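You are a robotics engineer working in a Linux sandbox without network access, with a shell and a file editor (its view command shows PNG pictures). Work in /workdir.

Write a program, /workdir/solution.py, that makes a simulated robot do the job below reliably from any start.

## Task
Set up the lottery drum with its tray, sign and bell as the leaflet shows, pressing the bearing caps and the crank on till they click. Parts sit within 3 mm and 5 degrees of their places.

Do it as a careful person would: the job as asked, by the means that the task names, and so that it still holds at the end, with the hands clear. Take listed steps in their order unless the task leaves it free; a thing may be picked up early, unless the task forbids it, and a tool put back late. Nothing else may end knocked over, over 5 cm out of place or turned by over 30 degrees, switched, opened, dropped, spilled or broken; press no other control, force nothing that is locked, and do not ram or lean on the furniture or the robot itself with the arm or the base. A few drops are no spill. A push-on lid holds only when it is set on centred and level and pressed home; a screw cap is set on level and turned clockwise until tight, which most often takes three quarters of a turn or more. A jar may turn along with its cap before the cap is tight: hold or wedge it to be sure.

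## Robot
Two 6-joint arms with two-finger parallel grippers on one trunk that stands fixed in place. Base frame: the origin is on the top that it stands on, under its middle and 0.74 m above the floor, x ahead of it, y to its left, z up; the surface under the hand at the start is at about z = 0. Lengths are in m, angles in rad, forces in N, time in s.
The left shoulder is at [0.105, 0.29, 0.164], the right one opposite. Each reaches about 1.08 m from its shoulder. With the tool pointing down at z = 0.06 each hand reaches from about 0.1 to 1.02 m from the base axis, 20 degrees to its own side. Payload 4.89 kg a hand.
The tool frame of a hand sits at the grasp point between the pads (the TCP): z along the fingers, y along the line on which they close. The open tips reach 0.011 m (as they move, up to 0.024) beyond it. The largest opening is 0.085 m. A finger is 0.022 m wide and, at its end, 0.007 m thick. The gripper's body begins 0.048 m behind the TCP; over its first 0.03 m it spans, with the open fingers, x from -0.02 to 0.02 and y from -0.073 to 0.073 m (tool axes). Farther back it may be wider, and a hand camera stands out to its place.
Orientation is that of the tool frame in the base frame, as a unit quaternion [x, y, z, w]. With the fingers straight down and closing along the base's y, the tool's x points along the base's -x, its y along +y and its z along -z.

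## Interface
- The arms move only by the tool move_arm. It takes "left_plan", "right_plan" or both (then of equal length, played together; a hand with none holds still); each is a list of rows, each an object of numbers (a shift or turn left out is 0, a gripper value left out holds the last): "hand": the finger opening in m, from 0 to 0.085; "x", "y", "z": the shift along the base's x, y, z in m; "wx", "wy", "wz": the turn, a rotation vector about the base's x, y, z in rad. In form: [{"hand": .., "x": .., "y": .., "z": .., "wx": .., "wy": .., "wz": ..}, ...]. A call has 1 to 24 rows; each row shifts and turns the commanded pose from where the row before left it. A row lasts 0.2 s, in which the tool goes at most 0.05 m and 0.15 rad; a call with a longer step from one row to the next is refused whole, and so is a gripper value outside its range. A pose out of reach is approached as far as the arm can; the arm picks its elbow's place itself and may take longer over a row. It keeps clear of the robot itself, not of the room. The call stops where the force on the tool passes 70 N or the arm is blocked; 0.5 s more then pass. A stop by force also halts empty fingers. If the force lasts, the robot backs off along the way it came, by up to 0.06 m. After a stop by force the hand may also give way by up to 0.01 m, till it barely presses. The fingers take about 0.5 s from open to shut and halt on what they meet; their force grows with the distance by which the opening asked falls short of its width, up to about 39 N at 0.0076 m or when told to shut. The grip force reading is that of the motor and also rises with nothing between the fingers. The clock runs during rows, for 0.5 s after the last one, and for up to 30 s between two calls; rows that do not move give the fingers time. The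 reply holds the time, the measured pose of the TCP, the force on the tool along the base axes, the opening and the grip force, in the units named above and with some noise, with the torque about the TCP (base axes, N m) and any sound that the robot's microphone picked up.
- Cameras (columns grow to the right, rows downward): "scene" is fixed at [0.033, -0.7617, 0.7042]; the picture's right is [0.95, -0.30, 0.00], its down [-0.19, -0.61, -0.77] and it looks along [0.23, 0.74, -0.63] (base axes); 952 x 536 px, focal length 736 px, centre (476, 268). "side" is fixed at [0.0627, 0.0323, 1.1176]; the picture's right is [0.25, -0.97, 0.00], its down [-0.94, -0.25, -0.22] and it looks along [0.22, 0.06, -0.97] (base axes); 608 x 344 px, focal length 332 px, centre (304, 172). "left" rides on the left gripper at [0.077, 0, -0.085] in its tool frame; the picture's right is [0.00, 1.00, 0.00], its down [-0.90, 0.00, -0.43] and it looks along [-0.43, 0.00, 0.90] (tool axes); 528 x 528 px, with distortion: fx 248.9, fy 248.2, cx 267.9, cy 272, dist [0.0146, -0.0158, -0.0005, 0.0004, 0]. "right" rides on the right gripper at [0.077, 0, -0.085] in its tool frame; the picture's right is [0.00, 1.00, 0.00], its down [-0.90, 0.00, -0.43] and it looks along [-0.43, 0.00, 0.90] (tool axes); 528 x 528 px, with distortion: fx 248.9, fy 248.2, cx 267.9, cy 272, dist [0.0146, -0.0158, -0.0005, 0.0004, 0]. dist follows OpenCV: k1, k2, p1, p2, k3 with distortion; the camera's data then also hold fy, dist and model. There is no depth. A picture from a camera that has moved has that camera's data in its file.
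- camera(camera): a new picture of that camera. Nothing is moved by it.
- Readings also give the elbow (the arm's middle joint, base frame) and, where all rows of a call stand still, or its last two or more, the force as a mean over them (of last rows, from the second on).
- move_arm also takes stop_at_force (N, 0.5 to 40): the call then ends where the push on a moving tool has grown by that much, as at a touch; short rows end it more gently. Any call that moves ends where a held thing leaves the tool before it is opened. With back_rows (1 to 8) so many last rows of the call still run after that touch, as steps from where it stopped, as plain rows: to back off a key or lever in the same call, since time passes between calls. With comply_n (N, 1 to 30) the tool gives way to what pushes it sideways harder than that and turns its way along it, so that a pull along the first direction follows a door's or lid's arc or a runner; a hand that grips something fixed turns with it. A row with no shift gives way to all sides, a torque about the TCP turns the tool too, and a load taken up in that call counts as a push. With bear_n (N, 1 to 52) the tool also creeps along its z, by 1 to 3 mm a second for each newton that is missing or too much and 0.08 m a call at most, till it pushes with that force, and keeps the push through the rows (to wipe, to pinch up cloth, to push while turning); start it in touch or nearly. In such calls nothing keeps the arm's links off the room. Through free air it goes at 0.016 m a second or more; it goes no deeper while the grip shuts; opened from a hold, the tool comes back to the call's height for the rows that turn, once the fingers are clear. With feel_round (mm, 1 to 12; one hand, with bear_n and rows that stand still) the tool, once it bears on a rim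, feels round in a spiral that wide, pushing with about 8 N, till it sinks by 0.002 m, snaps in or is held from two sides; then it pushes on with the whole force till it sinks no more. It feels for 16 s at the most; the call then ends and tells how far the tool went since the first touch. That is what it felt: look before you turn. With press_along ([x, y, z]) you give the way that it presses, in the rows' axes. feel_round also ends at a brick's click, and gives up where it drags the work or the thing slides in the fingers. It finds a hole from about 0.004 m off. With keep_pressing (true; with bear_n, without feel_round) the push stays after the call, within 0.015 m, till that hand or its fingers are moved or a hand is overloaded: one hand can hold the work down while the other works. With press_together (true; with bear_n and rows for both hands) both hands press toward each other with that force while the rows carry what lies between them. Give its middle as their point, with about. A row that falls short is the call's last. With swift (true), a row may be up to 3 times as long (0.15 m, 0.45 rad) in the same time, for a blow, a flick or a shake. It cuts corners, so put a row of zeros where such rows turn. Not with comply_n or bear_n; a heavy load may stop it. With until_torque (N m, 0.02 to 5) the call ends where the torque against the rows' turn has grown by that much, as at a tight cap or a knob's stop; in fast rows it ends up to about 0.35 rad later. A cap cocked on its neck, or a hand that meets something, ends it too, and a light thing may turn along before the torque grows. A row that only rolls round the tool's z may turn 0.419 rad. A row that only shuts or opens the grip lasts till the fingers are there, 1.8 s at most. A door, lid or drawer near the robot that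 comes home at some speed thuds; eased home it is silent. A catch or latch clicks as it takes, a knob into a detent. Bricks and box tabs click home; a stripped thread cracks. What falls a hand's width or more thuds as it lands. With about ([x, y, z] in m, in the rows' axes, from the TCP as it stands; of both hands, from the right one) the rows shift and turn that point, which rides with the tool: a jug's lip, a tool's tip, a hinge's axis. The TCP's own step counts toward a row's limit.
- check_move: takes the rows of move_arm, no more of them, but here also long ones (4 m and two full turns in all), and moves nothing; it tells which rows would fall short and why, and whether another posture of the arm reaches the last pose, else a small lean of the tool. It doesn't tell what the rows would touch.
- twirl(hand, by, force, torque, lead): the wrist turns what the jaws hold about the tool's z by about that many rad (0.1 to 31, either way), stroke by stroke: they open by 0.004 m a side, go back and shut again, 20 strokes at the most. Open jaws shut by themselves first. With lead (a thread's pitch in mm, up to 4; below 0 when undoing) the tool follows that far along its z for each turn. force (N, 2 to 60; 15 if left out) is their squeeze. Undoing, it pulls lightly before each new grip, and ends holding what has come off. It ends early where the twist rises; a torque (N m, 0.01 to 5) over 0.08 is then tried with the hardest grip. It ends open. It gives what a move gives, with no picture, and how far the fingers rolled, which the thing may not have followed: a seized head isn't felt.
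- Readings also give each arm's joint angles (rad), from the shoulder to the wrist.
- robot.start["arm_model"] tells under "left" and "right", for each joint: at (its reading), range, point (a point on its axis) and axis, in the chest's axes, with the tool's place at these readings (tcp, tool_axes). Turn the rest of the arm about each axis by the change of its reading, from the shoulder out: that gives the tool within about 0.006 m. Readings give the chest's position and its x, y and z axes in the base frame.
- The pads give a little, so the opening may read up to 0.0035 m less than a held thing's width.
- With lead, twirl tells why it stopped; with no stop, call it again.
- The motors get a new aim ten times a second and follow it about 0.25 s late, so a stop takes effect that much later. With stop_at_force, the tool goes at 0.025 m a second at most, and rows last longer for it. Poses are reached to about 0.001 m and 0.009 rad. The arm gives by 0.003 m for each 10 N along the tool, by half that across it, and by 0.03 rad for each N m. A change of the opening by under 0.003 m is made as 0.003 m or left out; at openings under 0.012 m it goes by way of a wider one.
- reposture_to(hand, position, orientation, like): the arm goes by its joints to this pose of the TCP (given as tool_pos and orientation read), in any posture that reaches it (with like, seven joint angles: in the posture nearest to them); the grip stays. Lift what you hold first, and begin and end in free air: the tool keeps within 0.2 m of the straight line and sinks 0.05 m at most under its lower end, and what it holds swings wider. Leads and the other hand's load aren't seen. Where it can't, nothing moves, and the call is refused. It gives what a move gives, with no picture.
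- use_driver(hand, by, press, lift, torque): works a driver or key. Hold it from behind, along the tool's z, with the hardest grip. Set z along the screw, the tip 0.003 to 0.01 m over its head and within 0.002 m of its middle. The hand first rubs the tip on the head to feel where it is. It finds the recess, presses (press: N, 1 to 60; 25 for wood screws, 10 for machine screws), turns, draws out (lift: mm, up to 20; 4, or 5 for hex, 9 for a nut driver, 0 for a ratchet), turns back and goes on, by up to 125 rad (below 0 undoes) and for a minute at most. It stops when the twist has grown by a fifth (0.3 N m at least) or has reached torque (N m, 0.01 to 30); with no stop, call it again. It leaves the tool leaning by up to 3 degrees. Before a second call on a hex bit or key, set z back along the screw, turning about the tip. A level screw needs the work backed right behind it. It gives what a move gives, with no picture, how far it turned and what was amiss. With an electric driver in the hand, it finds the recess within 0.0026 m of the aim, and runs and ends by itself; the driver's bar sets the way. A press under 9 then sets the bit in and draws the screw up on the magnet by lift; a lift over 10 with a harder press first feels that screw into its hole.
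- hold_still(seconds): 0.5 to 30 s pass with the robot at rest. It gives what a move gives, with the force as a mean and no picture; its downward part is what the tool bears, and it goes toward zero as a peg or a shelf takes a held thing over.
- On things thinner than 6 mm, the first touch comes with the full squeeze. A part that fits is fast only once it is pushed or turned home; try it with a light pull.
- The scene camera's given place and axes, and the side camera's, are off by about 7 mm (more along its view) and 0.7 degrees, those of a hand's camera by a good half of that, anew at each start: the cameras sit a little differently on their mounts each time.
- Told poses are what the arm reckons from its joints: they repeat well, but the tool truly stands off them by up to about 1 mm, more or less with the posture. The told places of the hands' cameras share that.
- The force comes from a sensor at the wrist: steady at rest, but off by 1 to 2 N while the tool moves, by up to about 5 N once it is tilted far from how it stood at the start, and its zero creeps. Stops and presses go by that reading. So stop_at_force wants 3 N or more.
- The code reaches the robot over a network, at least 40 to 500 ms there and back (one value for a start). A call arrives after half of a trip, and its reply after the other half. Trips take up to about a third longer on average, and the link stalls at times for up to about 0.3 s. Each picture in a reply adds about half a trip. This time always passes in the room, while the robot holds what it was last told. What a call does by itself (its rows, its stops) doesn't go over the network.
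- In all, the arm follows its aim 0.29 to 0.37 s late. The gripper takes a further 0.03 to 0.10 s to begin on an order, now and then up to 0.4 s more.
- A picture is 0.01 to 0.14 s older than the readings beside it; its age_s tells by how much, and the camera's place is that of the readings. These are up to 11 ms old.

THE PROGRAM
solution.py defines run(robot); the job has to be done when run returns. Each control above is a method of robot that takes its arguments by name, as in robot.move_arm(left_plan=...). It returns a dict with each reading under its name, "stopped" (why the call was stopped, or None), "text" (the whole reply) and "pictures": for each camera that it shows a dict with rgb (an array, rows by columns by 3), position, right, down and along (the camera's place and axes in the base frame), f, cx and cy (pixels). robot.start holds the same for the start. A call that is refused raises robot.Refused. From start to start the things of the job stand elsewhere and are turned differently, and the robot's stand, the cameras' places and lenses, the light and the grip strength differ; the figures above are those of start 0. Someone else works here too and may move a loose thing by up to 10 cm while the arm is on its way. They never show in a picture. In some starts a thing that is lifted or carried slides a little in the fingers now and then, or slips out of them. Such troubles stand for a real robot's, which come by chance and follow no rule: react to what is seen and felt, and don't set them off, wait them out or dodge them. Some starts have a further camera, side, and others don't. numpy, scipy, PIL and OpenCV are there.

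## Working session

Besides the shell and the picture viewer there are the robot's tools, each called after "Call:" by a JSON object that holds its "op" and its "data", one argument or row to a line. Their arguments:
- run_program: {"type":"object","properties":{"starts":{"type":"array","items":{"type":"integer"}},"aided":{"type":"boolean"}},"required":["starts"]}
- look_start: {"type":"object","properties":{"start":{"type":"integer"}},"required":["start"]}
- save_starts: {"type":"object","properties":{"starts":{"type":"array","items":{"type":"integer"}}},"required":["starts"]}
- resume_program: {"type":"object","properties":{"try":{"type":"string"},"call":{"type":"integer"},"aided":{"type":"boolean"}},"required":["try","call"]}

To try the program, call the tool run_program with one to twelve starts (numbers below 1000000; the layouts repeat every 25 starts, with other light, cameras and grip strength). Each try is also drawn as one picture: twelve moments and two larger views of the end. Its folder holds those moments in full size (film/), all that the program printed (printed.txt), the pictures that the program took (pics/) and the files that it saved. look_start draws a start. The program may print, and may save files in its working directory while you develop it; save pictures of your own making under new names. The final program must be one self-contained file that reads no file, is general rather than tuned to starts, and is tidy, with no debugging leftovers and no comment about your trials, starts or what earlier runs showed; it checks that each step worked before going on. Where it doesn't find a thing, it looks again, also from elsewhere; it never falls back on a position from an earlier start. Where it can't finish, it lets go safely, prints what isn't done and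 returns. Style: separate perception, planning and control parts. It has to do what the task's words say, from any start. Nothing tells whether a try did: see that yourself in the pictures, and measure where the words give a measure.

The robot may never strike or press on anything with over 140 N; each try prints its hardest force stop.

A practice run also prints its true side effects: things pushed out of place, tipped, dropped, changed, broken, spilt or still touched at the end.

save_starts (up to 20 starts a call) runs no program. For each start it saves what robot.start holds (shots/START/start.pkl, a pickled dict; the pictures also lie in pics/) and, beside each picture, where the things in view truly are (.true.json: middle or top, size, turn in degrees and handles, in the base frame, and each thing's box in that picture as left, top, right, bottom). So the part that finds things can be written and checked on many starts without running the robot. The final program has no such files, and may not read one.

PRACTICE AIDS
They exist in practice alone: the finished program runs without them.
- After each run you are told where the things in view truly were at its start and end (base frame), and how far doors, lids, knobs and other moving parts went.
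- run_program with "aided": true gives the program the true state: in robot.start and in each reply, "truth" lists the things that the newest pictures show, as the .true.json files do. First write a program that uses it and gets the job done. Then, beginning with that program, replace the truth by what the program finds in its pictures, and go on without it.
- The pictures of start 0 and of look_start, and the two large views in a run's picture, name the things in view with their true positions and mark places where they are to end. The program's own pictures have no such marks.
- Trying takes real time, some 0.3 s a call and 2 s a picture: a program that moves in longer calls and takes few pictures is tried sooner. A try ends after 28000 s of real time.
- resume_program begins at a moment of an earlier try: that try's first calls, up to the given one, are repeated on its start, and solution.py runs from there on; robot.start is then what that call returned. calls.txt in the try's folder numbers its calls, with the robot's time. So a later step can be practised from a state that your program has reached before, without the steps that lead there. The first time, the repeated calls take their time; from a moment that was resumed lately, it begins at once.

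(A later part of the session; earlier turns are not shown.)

```bash
cd /workdir && sed -n 160,190p src/d_perception.py; cat src/e_planning.py
```

```text
        profile = 0
        for aside in (-1.5, -0.5, 0.5, 1.5):
            spots = (lines + aside * (self.across[:, ::-1] * (1, -1))[:, None]).astype(np.float32)
            profile = profile + cv2.remap(self.view.light, spots[..., 0], spots[..., 1], cv2.INTER_CUBIC) / 4
        slope = np.linalg.norm(profile[:, 4:] - profile[:, :-4], axis=2)
        level = np.linalg.norm(profile[:, 4:] + profile[:, :-4], axis=2)[:, 1:-1] + 0.03
        before, here, after = slope[:, :-2], slope[:, 1:-1], slope[:, 2:]
        strength = np.where((here > before) & (here >= after), here / level, 0.0)
        spot = places[3:-3] + 0.25 * (before - after) / np.minimum(before - 2 * here + after, -1e-9)
        best = np.argsort(-strength, axis=1)[:, :3]
        return np.take_along_axis(spot, best, axis=1), np.take_along_axis(strength, best, axis=1)

    def match(self, pose, spread):
        """For the shape at a pose: how far each point is from its likeliest step, and how well that fits."""
        moved = ((self.view.project(place(pose, self.local)) - self.pixels) * self.across).sum(axis=1)
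        misses = self.steps - moved[:, None]
        fits = np.clip((self.strengths - 0.03) / 0.17, 0, 1) / (1 + (misses / spread) ** 2) ** 2
        best, rows = fits.argmax(axis=1), np.arange(len(fits))
        return misses[rows, best], fits[rows, best]

    def slopes(self, pose, axes):
        """How each point moves across its edge with a shift and turn in some axes."""
        points = place(pose, self.local)
        here = self.view.project(points)
        gradient = np.stack([((self.view.project(points + 1e-5 * way) - here) * self.across).sum(axis=1) / 1e-5
                             for way in axes[:3, :3].T], axis=1)
        return np.c_[gradient, np.cross(place(inverse(axes), points), gradient)]


LYING = np.array([15 * MM, 15 * MM, 0.5 * MM, 0.1 * DEG, 0.1 * DEG, 12 * DEG])
MOUNT_SPREAD = np.array([4 * MM] * 3 + [0.5 * DEG] * 3)

# =============================================================================
# Planning
# =============================================================================

FAR = 0.04            # clearances are not measured beyond this
TRAVEL_MARGIN = 0.02  # kept on the way from one place to another
WORK_MARGIN = 1.2 * MM
ARM_PADDING = 0.008
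JOINT_LEVERS = np.array([0.6, 0.6, 0.45, 0.3, 0.3, 0.1])


class Space:
    """What one arm has to stay clear of: table, walls, things, itself and, if its joints are given, the other arm."""

    def __init__(self, hand, walls=(), bodies=(), other_joints=None, other_opening=WIDEST, other_load=None, shunned=()):
        self.hand, self.shunned = hand, shunned
        self.planes = np.array([(0, 0, 1, 0)] + list(walls), float)
        tools, balls = forward(OTHER[hand], np.zeros(6) if other_joints is None else other_joints)
        counted = LINK_OF_BALL <= (1 if other_joints is None else len(LINKS))
        self.other_balls, self.other_radii = balls[0, counted], (BALL_RADII + BALL_MARGINS)[counted]
        bodies = list(bodies)
        if other_joints is not None:
            bodies.append((gripper(other_opening), tools[0]))
        if other_load is not None:
            bodies.append((other_load[0], tools[0] @ other_load[1]))
        self.bodies = [(shape, inverse(pose)) for shape, pose in bodies]

    def clearance(self, joints, opening, load=None, table=True):
        """The least room around arm, gripper and load, for each row of joint angles."""
        tools, balls = forward(self.hand, joints)
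        probes = gripper(opening).probes
        if load is not None:
            probes = np.vstack([probes, place(load[1], load[0].probes)])
        points = np.einsum("nij,mj->nmi", tools[:, :3, :3], probes) + tools[:, None, :3, 3]
        middle = probes.mean(axis=0)
        middles, spread = tools[:, :3, :3] @ middle + tools[:, :3, 3], np.linalg.norm(probes - middle, axis=1).max()
        moving = LINK_OF_BALL >= 3
        links, radii = balls[:, moving], BALL_RADII[moving] + ARM_PADDING

        room = np.full(len(tools), FAR)
        for posture in self.shunned:
            room[np.abs(np.atleast_2d(joints) - posture) @ JOINT_LEVERS < 0.05] = -FAR
        for plane in self.planes[0 if table else 1:]:
            room = np.min([room, (points @ plane[:3] + plane[3]).min(axis=1),
                           (links @ plane[:3] + plane[3] - radii).min(axis=1)], axis=0)
        for shape, into in self.bodies:
            rows = np.flatnonzero(shape.within(place(into, middles), spread + FAR))
            local = place(into, points[rows])
            near = shape.within(local, FAR)
            np.minimum.at(room, rows[near.nonzero()[0]], shape.distance(local[near]))
            local = place(into, links)
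            near = shape.within(local, radii.max() + FAR)
            np.minimum.at(room, near.nonzero()[0], shape.distance(local[near]) - radii[near.nonzero()[1]])

        own = np.isin(LINK_OF_BALL, (0, 1, 2, 3, 5))
        others = np.broadcast_to(self.other_balls, (len(tools),) + self.other_balls.shape)
        centres = np.concatenate([others, balls[:, own]], axis=1)
        sizes = np.r_[self.other_radii, (BALL_RADII + BALL_MARGINS)[own]]
        rows, picks = np.nonzero(np.linalg.norm(centres - middles[:, None], axis=2) < sizes + spread + FAR)
        np.minimum.at(room, rows, np.linalg.norm(points[rows] - centres[rows, picks, None], axis=2).min(axis=1) - sizes[picks])
        apart = np.linalg.norm(links[:, :, None] - self.other_balls, axis=3) - radii[:, None] - self.other_radii
        wrist, trunk = LINK_OF_BALL >= 6, LINK_OF_BALL <= 3
        folded = (np.linalg.norm(balls[:, wrist, None] - balls[:, None, trunk], axis=3)
                  - BALL_RADII[wrist, None] - BALL_RADII[trunk])
        return np.min([room, apart.min(axis=(1, 2)), folded.min(axis=(1, 2))], axis=0)

    def room_along(self, poses, opening, load=None):
        """The least clearance over some poses of the tool; negative where one is out of reach."""
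        path = reach_all(self.hand, poses)
        return -1.0 if path is None else self.clearance(path, opening, load).min()


def between(start, end, step=0.01):
    """Evenly spaced poses on the straight way from one pose to another, both included."""
    way, spin = end[:3, 3] - start[:3, 3], rotation_between(start, end)
    count = max(1, int(np.ceil(max(np.linalg.norm(way), 0.15 * np.linalg.norm(spin)) / step - 1e-6)))
    return [shift(*way * share) @ turn(spin * share, start[:3, 3]) @ start for share in np.linspace(0, 1, count + 1)]


def reach_all(hand, poses):
    """Joint angles for a run of poses, or None unless the arm can go through them without a flip."""
    path = [joints_for(hand, pose) for pose in poses]
    if any(joints is None for joints in path) or np.abs(np.diff(path, axis=0)).max(initial=0) > 1.0:
        return None


def _sweep(start, end):
    return np.linspace(start, end, 2 + int(np.abs(end - start) @ JOINT_LEVERS / 0.025))


def _rise(space, joints, opening, load):
    """The way straight up from a posture, as far as it is free: joint angles, heights and clearances."""
    pose, path = forward(space.hand, joints)[0][0], [joints]
    for up in np.arange(0.01, 0.46 - pose[2, 3], 0.01):
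        joints = joints_for(space.hand, shift(z=up) @ pose)
        if joints is None or np.abs(joints - path[-1]).max() > 0.5:
            break
        path.append(joints)
    room = space.clearance(path, opening, load)
    free = np.logical_and.accumulate(room >= min(room[0] - 1.5 * MM, 4 * MM))
    end = 1 + np.flatnonzero(free & (room >= min(room[free].max() - MM, TRAVEL_MARGIN)))[-1]
    return np.array(path[:end]), pose[2, 3] + 0.01 * np.arange(end), room[:end]


def _detour(free_part, start, goal):
    """Grows a tree of free moves from each end until they meet.  Gives the corners of the way, or None."""
    random, trees = np.random.default_rng(0), ([[start]], [[goal]])
    for turn_number in range(240):
        target = start + random.uniform() * (goal - start) + random.normal(size=6) * (0.4, 0.3, 0.4, 0.4, 0.3, 0.9)
        target, ends = np.clip(target, JOINT_LOW, JOINT_HIGH), []
        for tree in trees[::1 if turn_number % 2 else -1]:
            branch = min(tree, key=lambda way: np.abs(way[-1] - target) @ JOINT_LEVERS)
            reached = free_part(branch[-1], target)
            tree.append(branch + [reached])
            ends.append(reached)
            target = reached
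        if np.array_equal(*ends):
            way, corners = trees[0][-1] + trees[1][-1][-2::-1], [0]
            while corners[-1] < len(way) - 1:
                corners.append(next(k for k in range(len(way) - 1, corners[-1], -1) if k == corners[-1] + 1
                                    or np.array_equal(free_part(way[corners[-1]], way[k]), way[k])))
            return [way[k] for k in corners]
    return None


def plan_route(space, start, goal, opening, load=None, lowest=0.0):
    """A free way in joint angles: up, across and down.  Gives the tool's poses and their clearances, or None."""
    rises = [_rise(space, joints, opening, load) for joints in (start, goal)]
    lowest = max(lowest, min(heights[0] for _, heights, _ in rises))
    for extra, search in ((0, False), (0.03, False), (0.07, False), (0.12, False), (0.2, False), (0.06, True)):
        tops = [min(np.searchsorted(heights, lowest + extra - 5 * MM), len(heights) - 1) for _, heights, _ in rises]
        up, down = (path[:top + 1] for (path, _, _), top in zip(rises, tops))
        floor = min(lowest, *(heights[top] for (_, heights, _), top in zip(rises, tops))) - 0.025
        margin = TRAVEL_MARGIN
        if search:
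            margin = min(0.6 * margin, *(room[top] - 1.5 * MM for (_, _, room), top in zip(rises, tops)))

        def free_part(a, b):
            sweep = _sweep(a, b)
            free = (space.clearance(sweep, opening, load) >= margin) & (forward(space.hand, sweep)[0][:, 2, 3] >= floor)
            return b if free.all() else sweep[max(np.argmin(free) - 2, 0)]

        corners = [up[-1], down[-1]]
        if free_part(*corners) is not corners[1]:
            corners = _detour(free_part, *corners) if search else None
        if corners is not None:
            path = np.vstack([up[:-1]] + [_sweep(a, b)[:-1] for a, b in zip(corners, corners[1:])] + [down[::-1]])
            return forward(space.hand, path)[0], space.clearance(path, opening, load)
    return None


def parks(space):
    """Free joint angles, high over the table, where an arm can wait."""
    options = np.array([(pan, lift, bend, lift + bend, np.pi / 2, 0.0)
                        for lift, bend in ((-0.25, 1.4), (0.0, 1.05)) for pan in (-0.85, -0.45, 0.0, 0.45, 0.95)])
    return options[space.clearance(options, WIDEST) > TRAVEL_MARGIN]


def plan_park(hand, options, work, opening, other_opening=WIDEST):
    """Of the other arm's options, the first that leaves this hand's work most room; and that room."""
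    best = None, -1.0
    for option in options:
        room = Space(hand, other_joints=option, other_opening=other_opening).clearance(work, opening, table=False).min()
        if room > best[1] + 3 * MM:
            best = option, room
        if room >= FAR:
            break
    return best


def rank_poses(space, poses, costs, now, opening, load=None, margin=0.6 * TRAVEL_MARGIN):
    """The free ones of some poses of the tool, each with its cost, which counts the way there and the lack of room."""
    options = [(joints, pose, cost) for pose, cost in zip(poses, costs)
               for joints in [joints_for(space.hand, pose)] if joints is not None]
    rooms = space.clearance([option[0] for option in options], opening, load) if options else []
    return [(cost + 0.15 * np.abs(joints - now).max() + 2 * (1 - room / FAR) + 0.3 * strain(joints), pose)
            for (joints, pose, cost), room in zip(options, rooms) if room > margin]


def looks_at(point, height, bodies, earlier=()):
    """Poses of the tool at a height whose camera takes in a point, and their costs.

    Upright ones cost least; those cost more that have something in the way or repeat an earlier eye's direction.
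    """
    poses, costs = [], []
    tilts = np.array([(0, 0, 0), (0, 20, 0), (0, -20, 0), (25, 0, 0), (-25, 0, 0), (0, 40, 0), (0, -40, 0)]) * DEG
    for bearing, tilt, aside in itertools.product(np.arange(12) * 30 * DEG, tilts, (0.0, 0.07)):
        pose = shift(*point) @ turn(bearing * Z) @ turn(tilt) @ DOWN @ shift(x=-aside)
        pose = backed_off(pose, (pose[2, 3] - height) / pose[2, 2])
        eye = place(pose, CAMERA[:3, 3])
        alike = max([unit(eye - point) @ unit(other - point) for other in earlier], default=0.0)
        poses.append(pose)
        costs.append(0.8 * np.linalg.norm(tilt) + 12 * max(alike - 0.86, 0))
    sights = np.linspace(point, [place(pose, CAMERA[:3, 3]) for pose in poses], 16)[2:]
    blocked = room_among(sights.reshape(-1, 3), bodies).reshape(14, -1).min(axis=0)
    return poses, np.array(costs) + 2 * np.clip(1 - blocked / 0.015, 0, 1.5)


Grasp = namedtuple("Grasp", "tool width cost")
Carry = namedtuple("Carry", "hand grasp opening target cost")
STEEPEST = 56 * DEG
RELEASE_GAP = 0.011


def grasps_of(grips):
    """All the tool's poses in a part's own frame that its grips allow."""
    grasps = []
    for grip in grips:
        across = Z if abs(grip.axis[2]) < 0.5 else X
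        for roll, closing in itertools.product(np.arange(24) * 15 * DEG, (grip.axis, -grip.axis)):
            along = turn(roll * grip.axis)[:3, :3] @ across
            for rank, depth in enumerate(grip.depths):
                origin = np.array(grip.point) * MM + (depth * MM - fingertip(grip.width * MM)) * along
                tool = frame(np.c_[np.cross(closing, along), closing, along], origin)
                grasps.append(Grasp(tool, grip.width * MM, grip.cost + 0.25 * rank))
    return grasps


def backed_off(tool, distance):
    return tool @ shift(z=-distance)


def strain(joints):
    """A cost that grows as joints come near their limits."""
    spare = np.minimum(joints - JOINT_LOW, JOINT_HIGH - joints)
    return np.maximum(1 - spare / 0.25, 0).sum()


def grasp_room(space, shape, pose, grasp, opening):
    """The clearance of a hand that comes to a part and shuts on it, or lets go of it and leaves."""
    tool = pose @ grasp.tool
    if shape.distance(place(grasp.tool, gripper(opening).probes)).min() < 2.5 * MM:
        return -1.0
    room = space.room_along([shift(z=up) @ tool for up in (0, 0.015, 0.04, 0.07, 0.1)], grasp.width)
    if room > WORK_MARGIN:
        room = min(room, space.room_along([backed_off(tool, back) for back in (0, 0.02, 0.04, 0.06)], opening))
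    return room


def work_of(hand, *tools):
    """The joint angles at and over some poses of the tool, which the other arm has to leave free."""
    poses = [shift(z=up) @ tool for tool in tools for up in (0, 0.06, 0.13, 0.2)]
    return np.array([joints for joints in (joints_for(hand, pose) for pose in poses) if joints is not None])


def room_between(hand, work, opening, options, other_opening=WIDEST):
    """How much room the best of the other arm's postures leaves this hand's work."""
    return plan_park(hand, options, work, opening, other_opening)[1]


def release_opening(grasp):
    return min(grasp.width + RELEASE_GAP, WIDEST)


def _effort(hand, tool):
    """What it costs a hand to work at a pose; infinite where that is too steep or out of reach."""
    joints = joints_for(hand, tool) if slant(tool) < STEEPEST else None
    return np.inf if joints is None else slant(tool) + 0.3 * strain(joints)


def plan_carry(spaces, kind, pose, targets, leads_on=lambda hand, target, tool: True):
    """The best hand, grasp and target for taking a part from its pose to one of the targets, or None."""
    options = []
    for grasp, hand in itertools.product(grasps_of(kind.grips), spaces):
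        pick = pose @ grasp.tool
        cost = grasp.cost + _effort(hand, pick) + 0.6 * abs(pick[1, 3] - ARM_FOOT[1] * MIRROR[hand][1])
        for target in targets if np.isfinite(cost) else []:
            total = cost + _effort(hand, target @ grasp.tool) + 0.05 * gap(pose, target)[1]
            options += [Carry(hand, grasp, min(grasp.width + spare, WIDEST), target, total + extra)
                        for spare, extra in ((0.02, 0), (RELEASE_GAP, 0.3)) if np.isfinite(total)]
    waiting = {hand: parks(space) for hand, space in spaces.items()}
    known, best = {}, None

    def room_at(where, option, opening):
        key = (option.hand, id(where), id(option.grasp), opening)
        if key not in known:
            known[key] = grasp_room(spaces[option.hand], kind.shape, where, option.grasp, opening)
        return known[key]

    for option in sorted(options, key=lambda option: option.cost):
        if best is not None and option.cost > best.cost - 0.15:
            break
        hand, tools = option.hand, (pose @ option.grasp.tool, option.target @ option.grasp.tool)
        room = room_at(pose, option, option.opening)
        if room > WORK_MARGIN:
            room = min(room, room_at(option.target, option, release_opening(option.grasp)))
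        cost = option.cost + 1.2 * max(1 - room / (6 * MM), 0)
        if room > WORK_MARGIN and (best is None or cost < best.cost):
            room = min(room_between(hand, work_of(hand, tool), option.opening, waiting[OTHER[hand]]) for tool in tools)
            cost += 1.0 - room / FAR
            if room > 5 * MM and (best is None or cost < best.cost) and leads_on(hand, option.target, tools[1]):
                best = option._replace(cost=cost)
    return best


def plan_put(space, load, targets, leads_on=lambda hand, target, tool: True):
    """The best of some targets for a part that is already in the hand, or None."""
    grasp, options = load.grasp._replace(tool=inverse(load.pose)), []
    for target in targets:
        cost = _effort(space.hand, target @ grasp.tool)
        room = grasp_room(space, load.shape, target, grasp, release_opening(grasp)) if np.isfinite(cost) else -1.0
        if room > -MM:
            options.append((cost + 1.2 * max(1 - room / (6 * MM), 0) + 0.3 * gap(target, load.target)[1], target))
    return next((target for _, target in sorted(options, key=first)
                 if leads_on(space.hand, target, target @ grasp.tool)), None)


def free_stops(kind, points, bodies):
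    """For each of the few roomiest of some points on the table: the poses in which a part can be set down there."""
    room = room_among(points + 0.01 * Z, bodies)
    worth = np.minimum(room, 0.11) - 0.15 * np.linalg.norm(points - 0.36 * X, axis=1)
    worth[room < kind.shape.radius + 0.02] = -np.inf
    for _ in range(4):
        if np.isfinite(worth.max()):
            spot = points[worth.argmax()]
            worth[np.linalg.norm(points - spot, axis=1) < 0.12] = -np.inf
            yield [shift(*spot) @ turn(angle * Z) @ rest for angle in np.arange(8) * 45 * DEG for rest in kind.rests]


def plan_relay(spaces, kind, pose, targets, stops, leads_on):
    """A carry to a stop on the table from which the part can be taken on to one of the targets, or None."""
    known = {}

    def goes_on(hand, stop, tool):
        if id(stop) not in known:
            known[id(stop)] = stop, plan_carry(spaces, kind, stop, targets, leads_on)
        return known[id(stop)][1] is not None

    return next(filter(None, (plan_carry(spaces, kind, pose, here, goes_on) for here in stops)), None)


def cap_presses(seat, outward):
    """Poses of the shut hand with its fingertips on a cap, on the side away from the drum, and their costs."""
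    tip = seat @ turn(-90 * DEG * Z) @ shift(5 * MM * outward, 0, CAP.high[2] + MM)
    options = [(tip @ turn(roll * X) @ turn(2 * DEG * outward * Y) @ DOWN @ shift(z=-fingertip(0)) @ flip, 4 * abs(roll))
               for roll in np.array([0, 10, -10, 20, -20]) * DEG for flip in (SAME, HALF_TURN)]
    return zip(*options)


BACKING_GAP = 0.012


def backings(space, base):
    """Free poses of the shut hand with the edge of its fingertips just behind the axle's short end, best first."""
    end, options = base @ shift(DRUM.low[0] - MM, AXLE_Y * MM, AXLE_Z * MM), []
    for tilt, roll, flip in itertools.product((30, 42), (0, 20, -20, 40, -40, 55, -55), (SAME, HALF_TURN)):
        pose = end @ turn(roll * DEG * X) @ turn(-tilt * DEG * Y) @ DOWN @ shift(0.0112, 0, -fingertip(0)) @ flip
        aside = shift(*-BACKING_GAP * base[:3, 0]) @ pose
        if space.room_along([pose], 0) > 0 and space.room_along(between(aside, shift(z=0.12) @ aside, 0.03), 0) > 6 * MM:
            options.append((slant(pose) + 0.3 * strain(joints_for(space.hand, pose)), pose))
    return [pose for _, pose in sorted(options, key=first)]


def plan_backing(space, options, base, tool, opening):
    """The other hand's pose behind the axle that leaves this hand room to slide the crank on, or None."""
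    start = shift(*(STEPS["crank"].entry + 0.008) * base[:3, 0]) @ tool
    if space.room_along(between(start, shift(z=0.12) @ start, 0.03), opening) < 4 * MM:
        return None
    postures = [joints_for(OTHER[space.hand], pose) for pose in options]
    best, room = plan_park(space.hand, postures, work_of(space.hand, tool, start), opening, 0)
    return next((pose for pose, joints in zip(options, postures) if joints is best and room > 0.012), None)


Stroke = namedtuple("Stroke", "hand poses angle")
DRUM_GRIP = Grip((0, 0, 0), X, 54, (-45,), 0)


def plan_stroke(spaces, axle, angle):
    """A hand's poses for turning the mounted drum by an angle, or by as much of it as can be done; or None."""
    opening = DRUM_GRIP.width * MM + RELEASE_GAP
    uprights = [grasp.tool for grasp in grasps_of([DRUM_GRIP]) if slant(grasp.tool) < DEG]
    for part in (angle, angle / 2, angle / 3):
        for middle, upright, hand in itertools.product(np.array([0, 12, -12, 24, -24]) * DEG, uprights, spaces):
            poses = [axle @ turn((middle + part * share) * X) @ upright for share in np.linspace(-0.5, 0.5, 13)]
            ends = [backed_off(poses[0], 0.05), backed_off(poses[-1], 0.05)]
            way = [shift(z=0.06) @ ends[0], ends[0], *poses, ends[1], shift(z=0.06) @ ends[1]]
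            if (max(map(slant, poses)) < STEEPEST and spaces[hand].room_along(way, opening) > 4 * MM
                    and room_between(hand, reach_all(hand, way), opening, parks(spaces[OTHER[hand]])) > 0.02):
                return Stroke(hand, poses, part)
    return None
```

```bash
cd /workdir && cat src/f_control.py src/g_lookout.py
```

```text
# =============================================================================
# Control
# =============================================================================

ROW_KEYS = ("x", "y", "z", "wx", "wy", "wz")
MOST_ROWS, LONGEST_ROW, WIDEST_TURN = 24, 0.045, 0.14
GIVE = 0.15 * MM  # for each newton across the tool; along it the arm gives twice as much


class Trouble(Exception):
    """A step has not gone as it should."""


class Arms:
    """Moves the arms and keeps their readings and the poses that they were last told."""

    def __init__(self, robot):
        self.robot = robot
        self.reading = robot.start
        self.aim = {hand: self.pose(hand) for hand in HANDS}
        self.clicks = 0

    def pose(self, hand):
        rotation = Rotation.from_quat(self.reading[hand + "_orientation"]).as_matrix()
        return frame(rotation, self.reading[hand + "_tool_pos"])

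    def joints(self, hand):
        exact = joints_for(hand, self.pose(hand))
        told = np.delete(self.reading[hand + "_joint angles"], 2)
        return exact if exact is not None and np.abs(exact - told).max() < 0.05 else told

    def force(self, hand):
        return np.array(self.reading[hand + "_wrist_force"])

    def opening(self, hand):
        return float(np.clip(self.reading[hand + "_width"], 0, WIDEST))

    def picture(self, hand):
        return self.robot.camera(camera=hand)["pictures"][hand]

    def _rows(self, hand, poses):
        steps = [np.r_[b[:3, 3] - a[:3, 3], rotation_between(a, b)] for a, b in zip([self.aim[hand]] + poses, poses)]
        return [dict(zip(ROW_KEYS, map(float, step))) for step in steps]

    def short_of(self, hand, poses):
        """The first pose on a way that the robot says it would not get to, or None."""
        picked = [poses[k] for k in np.unique(np.linspace(0, len(poses) - 1, MOST_ROWS).astype(int))]
        try:
            answer = self.robot.check_move(**{hand + "_plan": self._rows(hand, picked)})
        except self.robot.Refused:
            return None
        row = re.search(r"row (\d+)", answer.get(hand + " hand would fall short", ""))
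        return picked[int(row.group(1)) - 1] if row else None

    def play(self, plans, opening=None, **options):
        """Takes each hand through its list of poses, a row for each.  Tells why it stopped early, if it did."""
        rows = {hand: self._rows(hand, poses) for hand, poses in plans.items()}
        for hand in rows:
            if opening is not None:
                rows[hand][0]["hand"] = float(opening)
        for start in range(0, max(map(len, rows.values())), MOST_ROWS):
            call = {hand + "_plan": rows[hand][start:start + MOST_ROWS] for hand in rows}
            self.reading = self.robot.move_arm(**call, **options)
            self.clicks += bool(re.search("snap|click", str(self.reading.get("heard"))))
            if self.reading["stopped"]:
                self.aim.update({hand: self.pose(hand) for hand in plans})
                return self.reading["stopped"]
        self.aim.update({hand: poses[-1] for hand, poses in plans.items()})
        return None

    def follow(self, hand, poses, rooms, opening=None):
        """Goes along a planned way, the slower the less room there is."""
        picked, last = [], self.aim[hand]
        for index, pose in enumerate(poses):
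            if index + 1 < len(poses):
                distance, angle = gap(last, poses[index + 1])
                share = np.clip(rooms[max(0, index - 2):index + 5].min() / FAR, 0.3, 1.0)
                if distance < share * LONGEST_ROW and angle < share * WIDEST_TURN:
                    continue
            picked += _rows_to(last, pose, LONGEST_ROW)
            last = pose
        self._arrive(hand, self.play({hand: picked}, opening))

    def straight(self, hand, target, step=0.02, opening=None):
        """Goes straight to a pose through free air."""
        self._arrive(hand, self.play({hand: _rows_to(self.aim[hand], target, step)}, opening))

    def _arrive(self, hand, stopped):
        distance, angle = gap(self.aim[hand], self.pose(hand))
        if distance > 1.5 * MM or angle > 0.7 * DEG:
            self.aim[hand] = self.pose(hand)
        if stopped or distance > 6 * MM or angle > 3 * DEG:
            raise Trouble(f"the {hand} hand did not get there ({stopped or 'it fell short'})")

    def feel(self, hand, target, force, step=0.004):
        """Goes straight toward a pose until it is pushed back with a force.  Tells whether it was."""
        return bool(self.play({hand: _rows_to(self.aim[hand], target, step)}, stop_at_force=force))

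    def set_fingers(self, hand, opening):
        self.play({hand: [self.aim[hand]] * 2}, opening)

    def rest(self, hand):
        self.play({hand: [self.aim[hand]] * 2})

    def settle(self, hand, target, point=(0, 0, 0)):
        """Nudges the hand until a point that it carries reads where a pose of the tool would have it."""
        for _ in range(3):
            pose = self.pose(hand)
            if np.linalg.norm(place(target, point) - place(pose, point)) < 0.3 * MM and gap(target, pose)[1] < 0.3 * DEG:
                return
            self.play({hand: [target @ inverse(pose) @ self.aim[hand]] * 2})

    def nudge(self, ways, rows=1):
        """Shifts hands from wherever the robot is holding them, also against a push."""
        self.play({hand: [shift(*way * (row + 1) / rows) @ self.aim[hand] for row in range(rows)] for hand, way in ways.items()})
        self.aim.update({hand: self.pose(hand) for hand in ways})

    def bear(self, hand, way, force, rows=5, **options):
        """Pushes along a way with a force."""
        self.play({hand: [self.aim[hand]] * rows}, bear_n=force, press_along=list(map(float, way)), **options)
        self.aim[hand] = self.pose(hand)

    def unload(self, zeros):
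        """Lets hands give way until their forces read about as they did in free air."""
        for _ in range(4):
            pushes = {hand: self.force(hand) - zero for hand, zero in zeros.items()}
            if max(map(np.linalg.norm, pushes.values())) < 3:
                return
            alongs = {hand: self.pose(hand)[:3, 2] for hand in zeros}
            self.nudge({hand: GIVE * (push + alongs[hand] * (push @ alongs[hand])) for hand, push in pushes.items()}, 2)


def _rows_to(start, end, step):
    distance, angle = gap(start, end)
    count = max(1, int(np.ceil(max(distance / step, angle / min(WIDEST_TURN, 5 * step)))))
    way, spin = end[:3, 3] - start[:3, 3], rotation_between(start, end)
    return [shift(*way * share) @ turn(spin * share, start[:3, 3]) @ start for share in np.arange(1, count + 1) / count]


# A held part: its pose in the tool's frame, how the hand's camera saw it there, and where it is meant to go.
Load = namedtuple("Load", "shape pose name grasp seen target")
CRUISE = 0.21  # hands and loads travel above all parts


class Pilot:
    """Takes the hands and their loads from place to place on planned ways, and takes their pictures."""

    def __init__(self, arms, scene):
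        self.arms, self.scene = arms, scene
        self.loads = dict.fromkeys(HANDS)
        self.mounts = {hand: np.eye(4) for hand in HANDS}
        self.shunned = {hand: [] for hand in HANDS}

    def obstacles(self, *left_out):
        fixed = [(NEXT_PLACE, self.scene.poses["leaflet"])] if "leaflet" in self.scene.poses else []
        return self.scene.bodies(*left_out) + fixed + [(MAST, SAME)]

    def space(self, hand, *left_out, alone=False):
        other = OTHER[hand]
        arm = (None, WIDEST, None) if alone else (self.arms.joints(other), self.arms.opening(other), self.loads[other])
        return Space(hand, self.scene.walls, self.obstacles(*left_out), *arm, self.shunned[hand])

    def spaces(self, *left_out):
        return {hand: self.space(hand, *left_out, alone=True) for hand in HANDS}

    def view(self, hand, picture=None):
        bodies = [(MAST, SAME)] + [(gripper(self.arms.opening(h)), self.arms.pose(h)) for h in HANDS] + self.carried(hand)
        balls = np.vstack([forward(h, self.arms.joints(h))[1][0] for h in HANDS]), np.tile(BALL_RADII, 2)
        return View(picture or self.arms.picture(hand), self.mounts[hand], bodies, balls)

    def carried(self, *left_out):
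        return [(load.shape, self.arms.pose(hand) @ load.pose) for hand, load in self.loads.items() if load and hand not in left_out]

    def cruise(self, hand):
        """The height of the tool at which what hangs under it passes over everything."""
        load = self.loads[hand]
        if "leaflet" not in self.scene.poses:
            return 0.42
        return CRUISE + (place(load.pose, load.shape.corners)[:, 2].max() if load else 0.02)

    def go_over(self, hand, goal, opening=None):
        """Takes a hand to a pose or to joint angles; where these are low, only as far as the top of the way down."""
        joints = goal if np.ndim(goal) == 1 else joints_for(hand, goal)
        width = max(self.arms.opening(hand), opening or 0)
        for _ in range(4 if joints is not None else 0):
            route = plan_route(self.space(hand), self.arms.joints(hand), joints, width, self.loads[hand], self.cruise(hand))
            if route is None:
                break
            poses, rooms = route
            barred = self.arms.short_of(hand, poses)
            if barred is None:
                aside = np.linalg.norm(poses[:, :2, 3] - poses[-1, :2, 3], axis=1) > 0.1 * MM
                sinking = np.append(np.diff(poses[:, 2, 3]) < 0, True) & ~aside & (poses[:, 2, 3] < self.cruise(hand) + 5 * MM)
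                top = min(np.flatnonzero(~sinking).max(initial=-1) + 2, len(poses))
                return self.arms.follow(hand, poses[:top], rooms[:top], opening)
            self.shun(hand, barred)
        raise Trouble(f"there is no free way for the {hand} hand")

    def come_down(self, hand, goal):
        """Lowers a hand to a pose under it, ready to stop at a touch."""
        if gap(self.arms.aim[hand], goal)[0] < MM:
            return
        start = self.arms.aim[hand]
        if self.space(hand).room_along(between(start, goal), self.arms.opening(hand), self.loads[hand]) < -MM:
            raise Trouble(f"the way down is not free for the {hand} hand")
        if self.arms.feel(hand, goal, 8, 0.005):
            self.arms.straight(hand, start, 0.01)
            raise Trouble(f"the {hand} hand was stopped on its way down")

    def go(self, hand, goal, opening=None):
        self.go_over(hand, goal, opening)
        if np.ndim(goal) == 2:
            self.come_down(hand, goal)

    def shun(self, hand, pose):
        joints = joints_for(hand, pose)
        if joints is not None:
            self.shunned[hand].append(joints)

    def make_way(self, hand, *tools):
        """Parks the other arm where it leaves this hand room at and over some poses."""
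        other, arms = OTHER[hand], self.arms
        now, options = arms.joints(other), parks(self.space(other))
        options = list(options[np.argsort(np.abs(options - now).max(axis=1))])
        if arms.pose(other)[2, 3] > 0.4:
            options.insert(0, now)
        park, _ = plan_park(hand, options, np.vstack([*work_of(hand, *tools), arms.joints(hand)]), WIDEST)
        if park is not None and park is not now:
            self.go(other, park)

    def go_to_best(self, hands, poses, costs, opening=None, margin=0.6 * TRAVEL_MARGIN):
        """Takes one of some hands to the best of some poses that it can get to.  Gives that hand and pose."""
        options = [(cost + 0.3 * (self.arms.pose(hand)[2, 3] > 0.4), hand, pose) for hand in hands
                   for cost, pose in rank_poses(self.space(hand, alone=True), poses, costs, self.arms.joints(hand),
                                                max(self.arms.opening(hand), opening or 0), self.loads[hand], margin)]
        for _, hand, pose in sorted(options, key=first)[:4]:
            try:
                self.make_way(hand, pose)
                self.go(hand, pose, opening)
                return hand, pose
            except Trouble:
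                continue
        raise Trouble("no hand can get there")

# Likeness from which a thing counts as found without a closer look, as confirmed, and as worth a closer look.
SURE, CONFIRMED, LIKELY = 0.72, 0.5, 0.36
WIDE_LOOK, NEAR_LOOK = 0.36, 0.17
# Seen from the leaflet: the part of the table on which the kit lies, and the spots at which to look for it.
KIT_AREA = Area(shift(-0.29, 0.035), (0.33, 0.5))
SPOTS = ((-0.26, -0.22), (-0.26, 0.28), (-0.48, 0.14), (-0.12, 0.33), (-0.42, 0.42), (-0.48, -0.18), (-0.3, 0.03), (-0.1, -0.3))


class Lookout:
    """Finds the things with the hands' cameras and keeps the scene up to date."""

    def __init__(self, pilot):
        self.pilot, self.arms, self.scene = pilot, pilot.arms, pilot.scene

    def around(self, *left_out):
        return self.scene.bodies(*left_out) + self.pilot.carried()

    def kit_area(self):
        return KIT_AREA._replace(middle=self.scene.poses["leaflet"] @ KIT_AREA.middle)

    def spots(self):
        return [place(self.scene.poses["leaflet"], (x, y, 0.02)) for x, y in SPOTS]

    def look_at(self, point, height, left_out=(), earlier=(), hands=HANDS):
        """A new view of a point from a height, from another side than some earlier views."""
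        bodies = self.scene.bodies(*left_out) + [(MAST, SAME), (ARM_FEET, SAME)]
        hands = [hand for hand in hands if not self.pilot.loads[hand]]
        hand, _ = self.pilot.go_to_best(hands, *looks_at(point, height, bodies, [view.eye for view in earlier]), WIDEST)
        return self.pilot.view(hand)

    def survey(self):
        """Finds the leaflet, the walls and all things of the kit, and calibrates the cameras on the base."""
        arms, pilot, scene = self.arms, self.pilot, self.scene
        views = [pilot.view(hand, arms.robot.start["pictures"].get(hand)) for hand in HANDS]
        arms.nudge({hand: (0.45 - arms.aim[hand][2, 3]) * Z for hand in HANDS}, 8)
        views += [pilot.view(hand) for hand in HANDS]
        views += self._find_leaflet()
        scene.walls = walls_around(scene.poses["leaflet"], views)
        views += [self.look_at(spot, WIDE_LOOK) for spot in self.spots()[:2]]
        self.find("base", views, sure=CONFIRMED)
        for hand in sorted(HANDS, key=lambda hand: arms.pose(hand)[2, 3]):
            views += self._calibrate(hand)
        for name in ("rack", "drum", "tray", "bell", "crank", "cap 1", "cap 2"):
            self.find(name, views)

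    def _find_leaflet(self):
        views = []
        for y, tilt in ((-0.14, 20), (-0.02, 20), (-0.25, 30), (0.08, 30)):
            poses = [shift(x, y + aside, 0.42) @ turn(-tilt * DEG * Y) @ DOWN for x in (0.36, 0.33) for aside in (0, -0.05, -0.1)]
            free = rank_poses(self.pilot.space("right"), poses, 0.1 * np.arange(6), self.arms.joints("right"), WIDEST)
            if free:
                self.pilot.go("right", min(free, key=first)[1])
                views.append(self.pilot.view("right"))
                score, pose = search_leaflet(views)
                if score > 0.45:
                    self.scene.add("leaflet", pose)
                    return views
        raise Trouble("the leaflet is not to be seen")

    def _calibrate(self, hand):
        """Corrects where a hand's camera sits, from three views of the base that differ by a roll of the wrist."""
        base, views = self.scene.poses["base"], []
        poses = [shift(*base[:2, 3] + (x, y), 0.27) @ DOWN for x in (-0.04, 0, 0.04, 0.08, 0.12) for y in (-0.04, 0, 0.04)]
        self.pilot.go_to_best([hand], poses, [5 * np.linalg.norm(pose[:2, 3] - base[:2, 3]) for pose in poses])
        posture = self.arms.joints(hand)
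        for roll in (-1.9, 0.0, 1.9) if posture[5] < 0 else (1.9, 0.0, -1.9):
            with contextlib.suppress(Trouble):
                self.pilot.go(hand, np.r_[posture[:5], roll])
            views.append(self.pilot.view(hand))
        others = self.around("base")
        self.scene.move("base", fit(BASE, base, views, others, reaches=(10, 6, 3, 2.5), calibrate=True))
        return views

    def _sought(self, name):
        """The shape to look for under a name, and the things that may hide it."""
        scene = self.scene
        shape = scene.whole(name) if name in scene.poses else FULL_RACK if name == "rack" else kind_of(name).shape
        return shape, self.around(*scene.group(name)) + [(MAST, SAME), (ARM_FEET, SAME)]

    def _search(self, name, views, area):
        """Likely poses of a thing, with all that sits on it, in an area.  One that has been lost may lie any way up."""
        (shape, others), kind, lost = self._sought(name), kind_of(name), name in self.scene.poses
        turns = np.arange(0, 360 / len(kind.twins) if shape is kind.shape else 360, 15) * DEG
        floor = self.scene.floor if lost and name != "base" else lambda points: 0 * points[..., 0]
        return search(shape, kind.rests if lost else kind.rests[:1], turns, views, area, others, floor)

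    def _closer(self, name, pose):
        """Looks at a likely pose from two sides.  Gives the best pose around there, its likeness and the views."""
        shape, others = self._sought(name)
        point, views = place(pose, shape.centre), []
        for _ in range(2):
            views.append(self.look_at(point, NEAR_LOOK + 0.1 * (shape.radius > 0.08), self.scene.group(name), views))
        found = self._search(name, views, Area(shift(*point[:2]), (0.03 + shape.radius,) * 2))
        return *max(found + [polish(shape, pose, views, others)], key=first), views

    def find(self, name, views=None, sure=SURE):
        """Looks for a thing, first where it was last and then all over the table, until the pictures confirm it."""
        scene, views, checked = self.scene, [] if views is None else views, []
        spots, centre = self.spots()[2 if views else 0:], kind_of(name).shape.centre
        if name in scene.poses:
            last = place(scene.poses[name], centre) * (1, 1, 0) + 0.02 * Z
            spots = [last, last] + sorted(spots, key=lambda spot: np.linalg.norm(spot - last))
        for spot in [None] * bool(views) + spots:
            with contextlib.suppress(Trouble):
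                if spot is not None:
                    views.append(self.look_at(spot, 0.28, scene.group(name), views[-2:]))
                area = self.kit_area() if spot is None else Area(shift(*spot[:2]), (0.2, 0.2))
                for score, pose in self._search(name, views, area)[:6]:
                    point = place(pose, centre)
                    if score < LIKELY or any(np.linalg.norm(point - other) < 0.025 for other in checked):
                        continue
                    if score < sure:
                        checked.append(point)
                        score, pose, close = self._closer(name, pose)
                        views += close
                    if score > CONFIRMED:
                        return self._enter(name, pose)
        raise Trouble(f"the {name} is not to be found")

    def _enter(self, name, pose):
        scene = self.scene
        if name in scene.poses:
            scene.move(name, pose)
        elif name == "rack":
            for part, seat in RACK_PLACES.items():
                scene.add(part, pose @ seat, "rack")
        scene.add(name, pose)
        scene.doubtful.discard(name)

    def clear_doubts(self):
        """Finds again what was not where it had been."""
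        scene = self.scene
        for name in [name for name in ("base", "rack", *STEPS) if name in scene.doubtful]:
            holder = scene.holders[name]
            if holder == "rack":
                self.find("rack")
                if self.shows(name, self.views_of(name, 2)) > CONFIRMED:
                    scene.doubtful.discard(name)
                    continue
            self.find(name)

    def views_of(self, name, count):
        shape, pose, views = kind_of(name).shape, self.scene.poses[name], []
        top = place(pose, shape.corners)[:, 2].max()
        for _ in range(count):
            views.append(self.look_at(place(pose, shape.centre), max(top + 0.08, NEAR_LOOK), self.scene.group(name), views))
        return views

    def shows(self, name, views):
        """How well some views show a thing at the place where it is taken to be."""
        shape, others = kind_of(name).shape, self.around(name)
        spread = np.array([1.5 * MM] * 3 + [1.5 * DEG] * 3)
        return likeness(shape, fit(shape, self.scene.poses[name], views, others, spread, reaches=(4, 2.5)), views, others)[0]

    def measure(self, name, views):
        """Takes a thing's exact pose from close views."""
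        shape, others = kind_of(name).shape, self.around(name)
        pose = fit(shape, self.scene.poses[name], views, others)
        if likeness(shape, pose, views, others)[0] < LIKELY:
            self.scene.doubtful.add(name)
            raise Trouble(f"the {name} is not where it was")
        self.scene.move(name, pose)

    def review(self, view):
        """Checks the loose things in a view, and follows up those that have been moved."""
        scene, moved = self.scene, []
        for name in [name for name, holder in scene.holders.items() if holder is None and name != "leaflet"]:
            shape, pose, others = kind_of(name).shape, scene.poses[name], self.around(name)
            if likeness(shape, pose, [view], others)[1] < 0.3 or self.shows(name, [view]) > LIKELY:
                continue
            for score, found in self._search(name, [view], Area(shift(*pose[:2, 3]), (0.13, 0.13)))[:1]:
                if score > CONFIRMED + 0.1 and np.linalg.norm(place(found, shape.centre) - place(pose, shape.centre)) > 4 * MM:
                    scene.move(name, found)
                    moved.append(name)
        if moved:
            raise Trouble(f"the {' and the '.join(moved)} had been moved")

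    def drum_roll(self, span):
        """Looks how far the mounted drum is turned from where the leaflet shows it."""
        scene = self.scene
        views, others = self.views_of("drum", 2), self.around(*scene.group("drum"))
        self.measure("base", views)
        others = self.around(*scene.group("drum"))
        score, pose = search_roll(scene.whole("drum"), scene.seat("drum") @ turn(scene.roll_of("drum") * X), views, others, span)
        if score < LIKELY:
            raise Trouble("the drum is not to be seen on its posts")
        scene.move("drum", pose)
        return scene.roll_of("drum")
```

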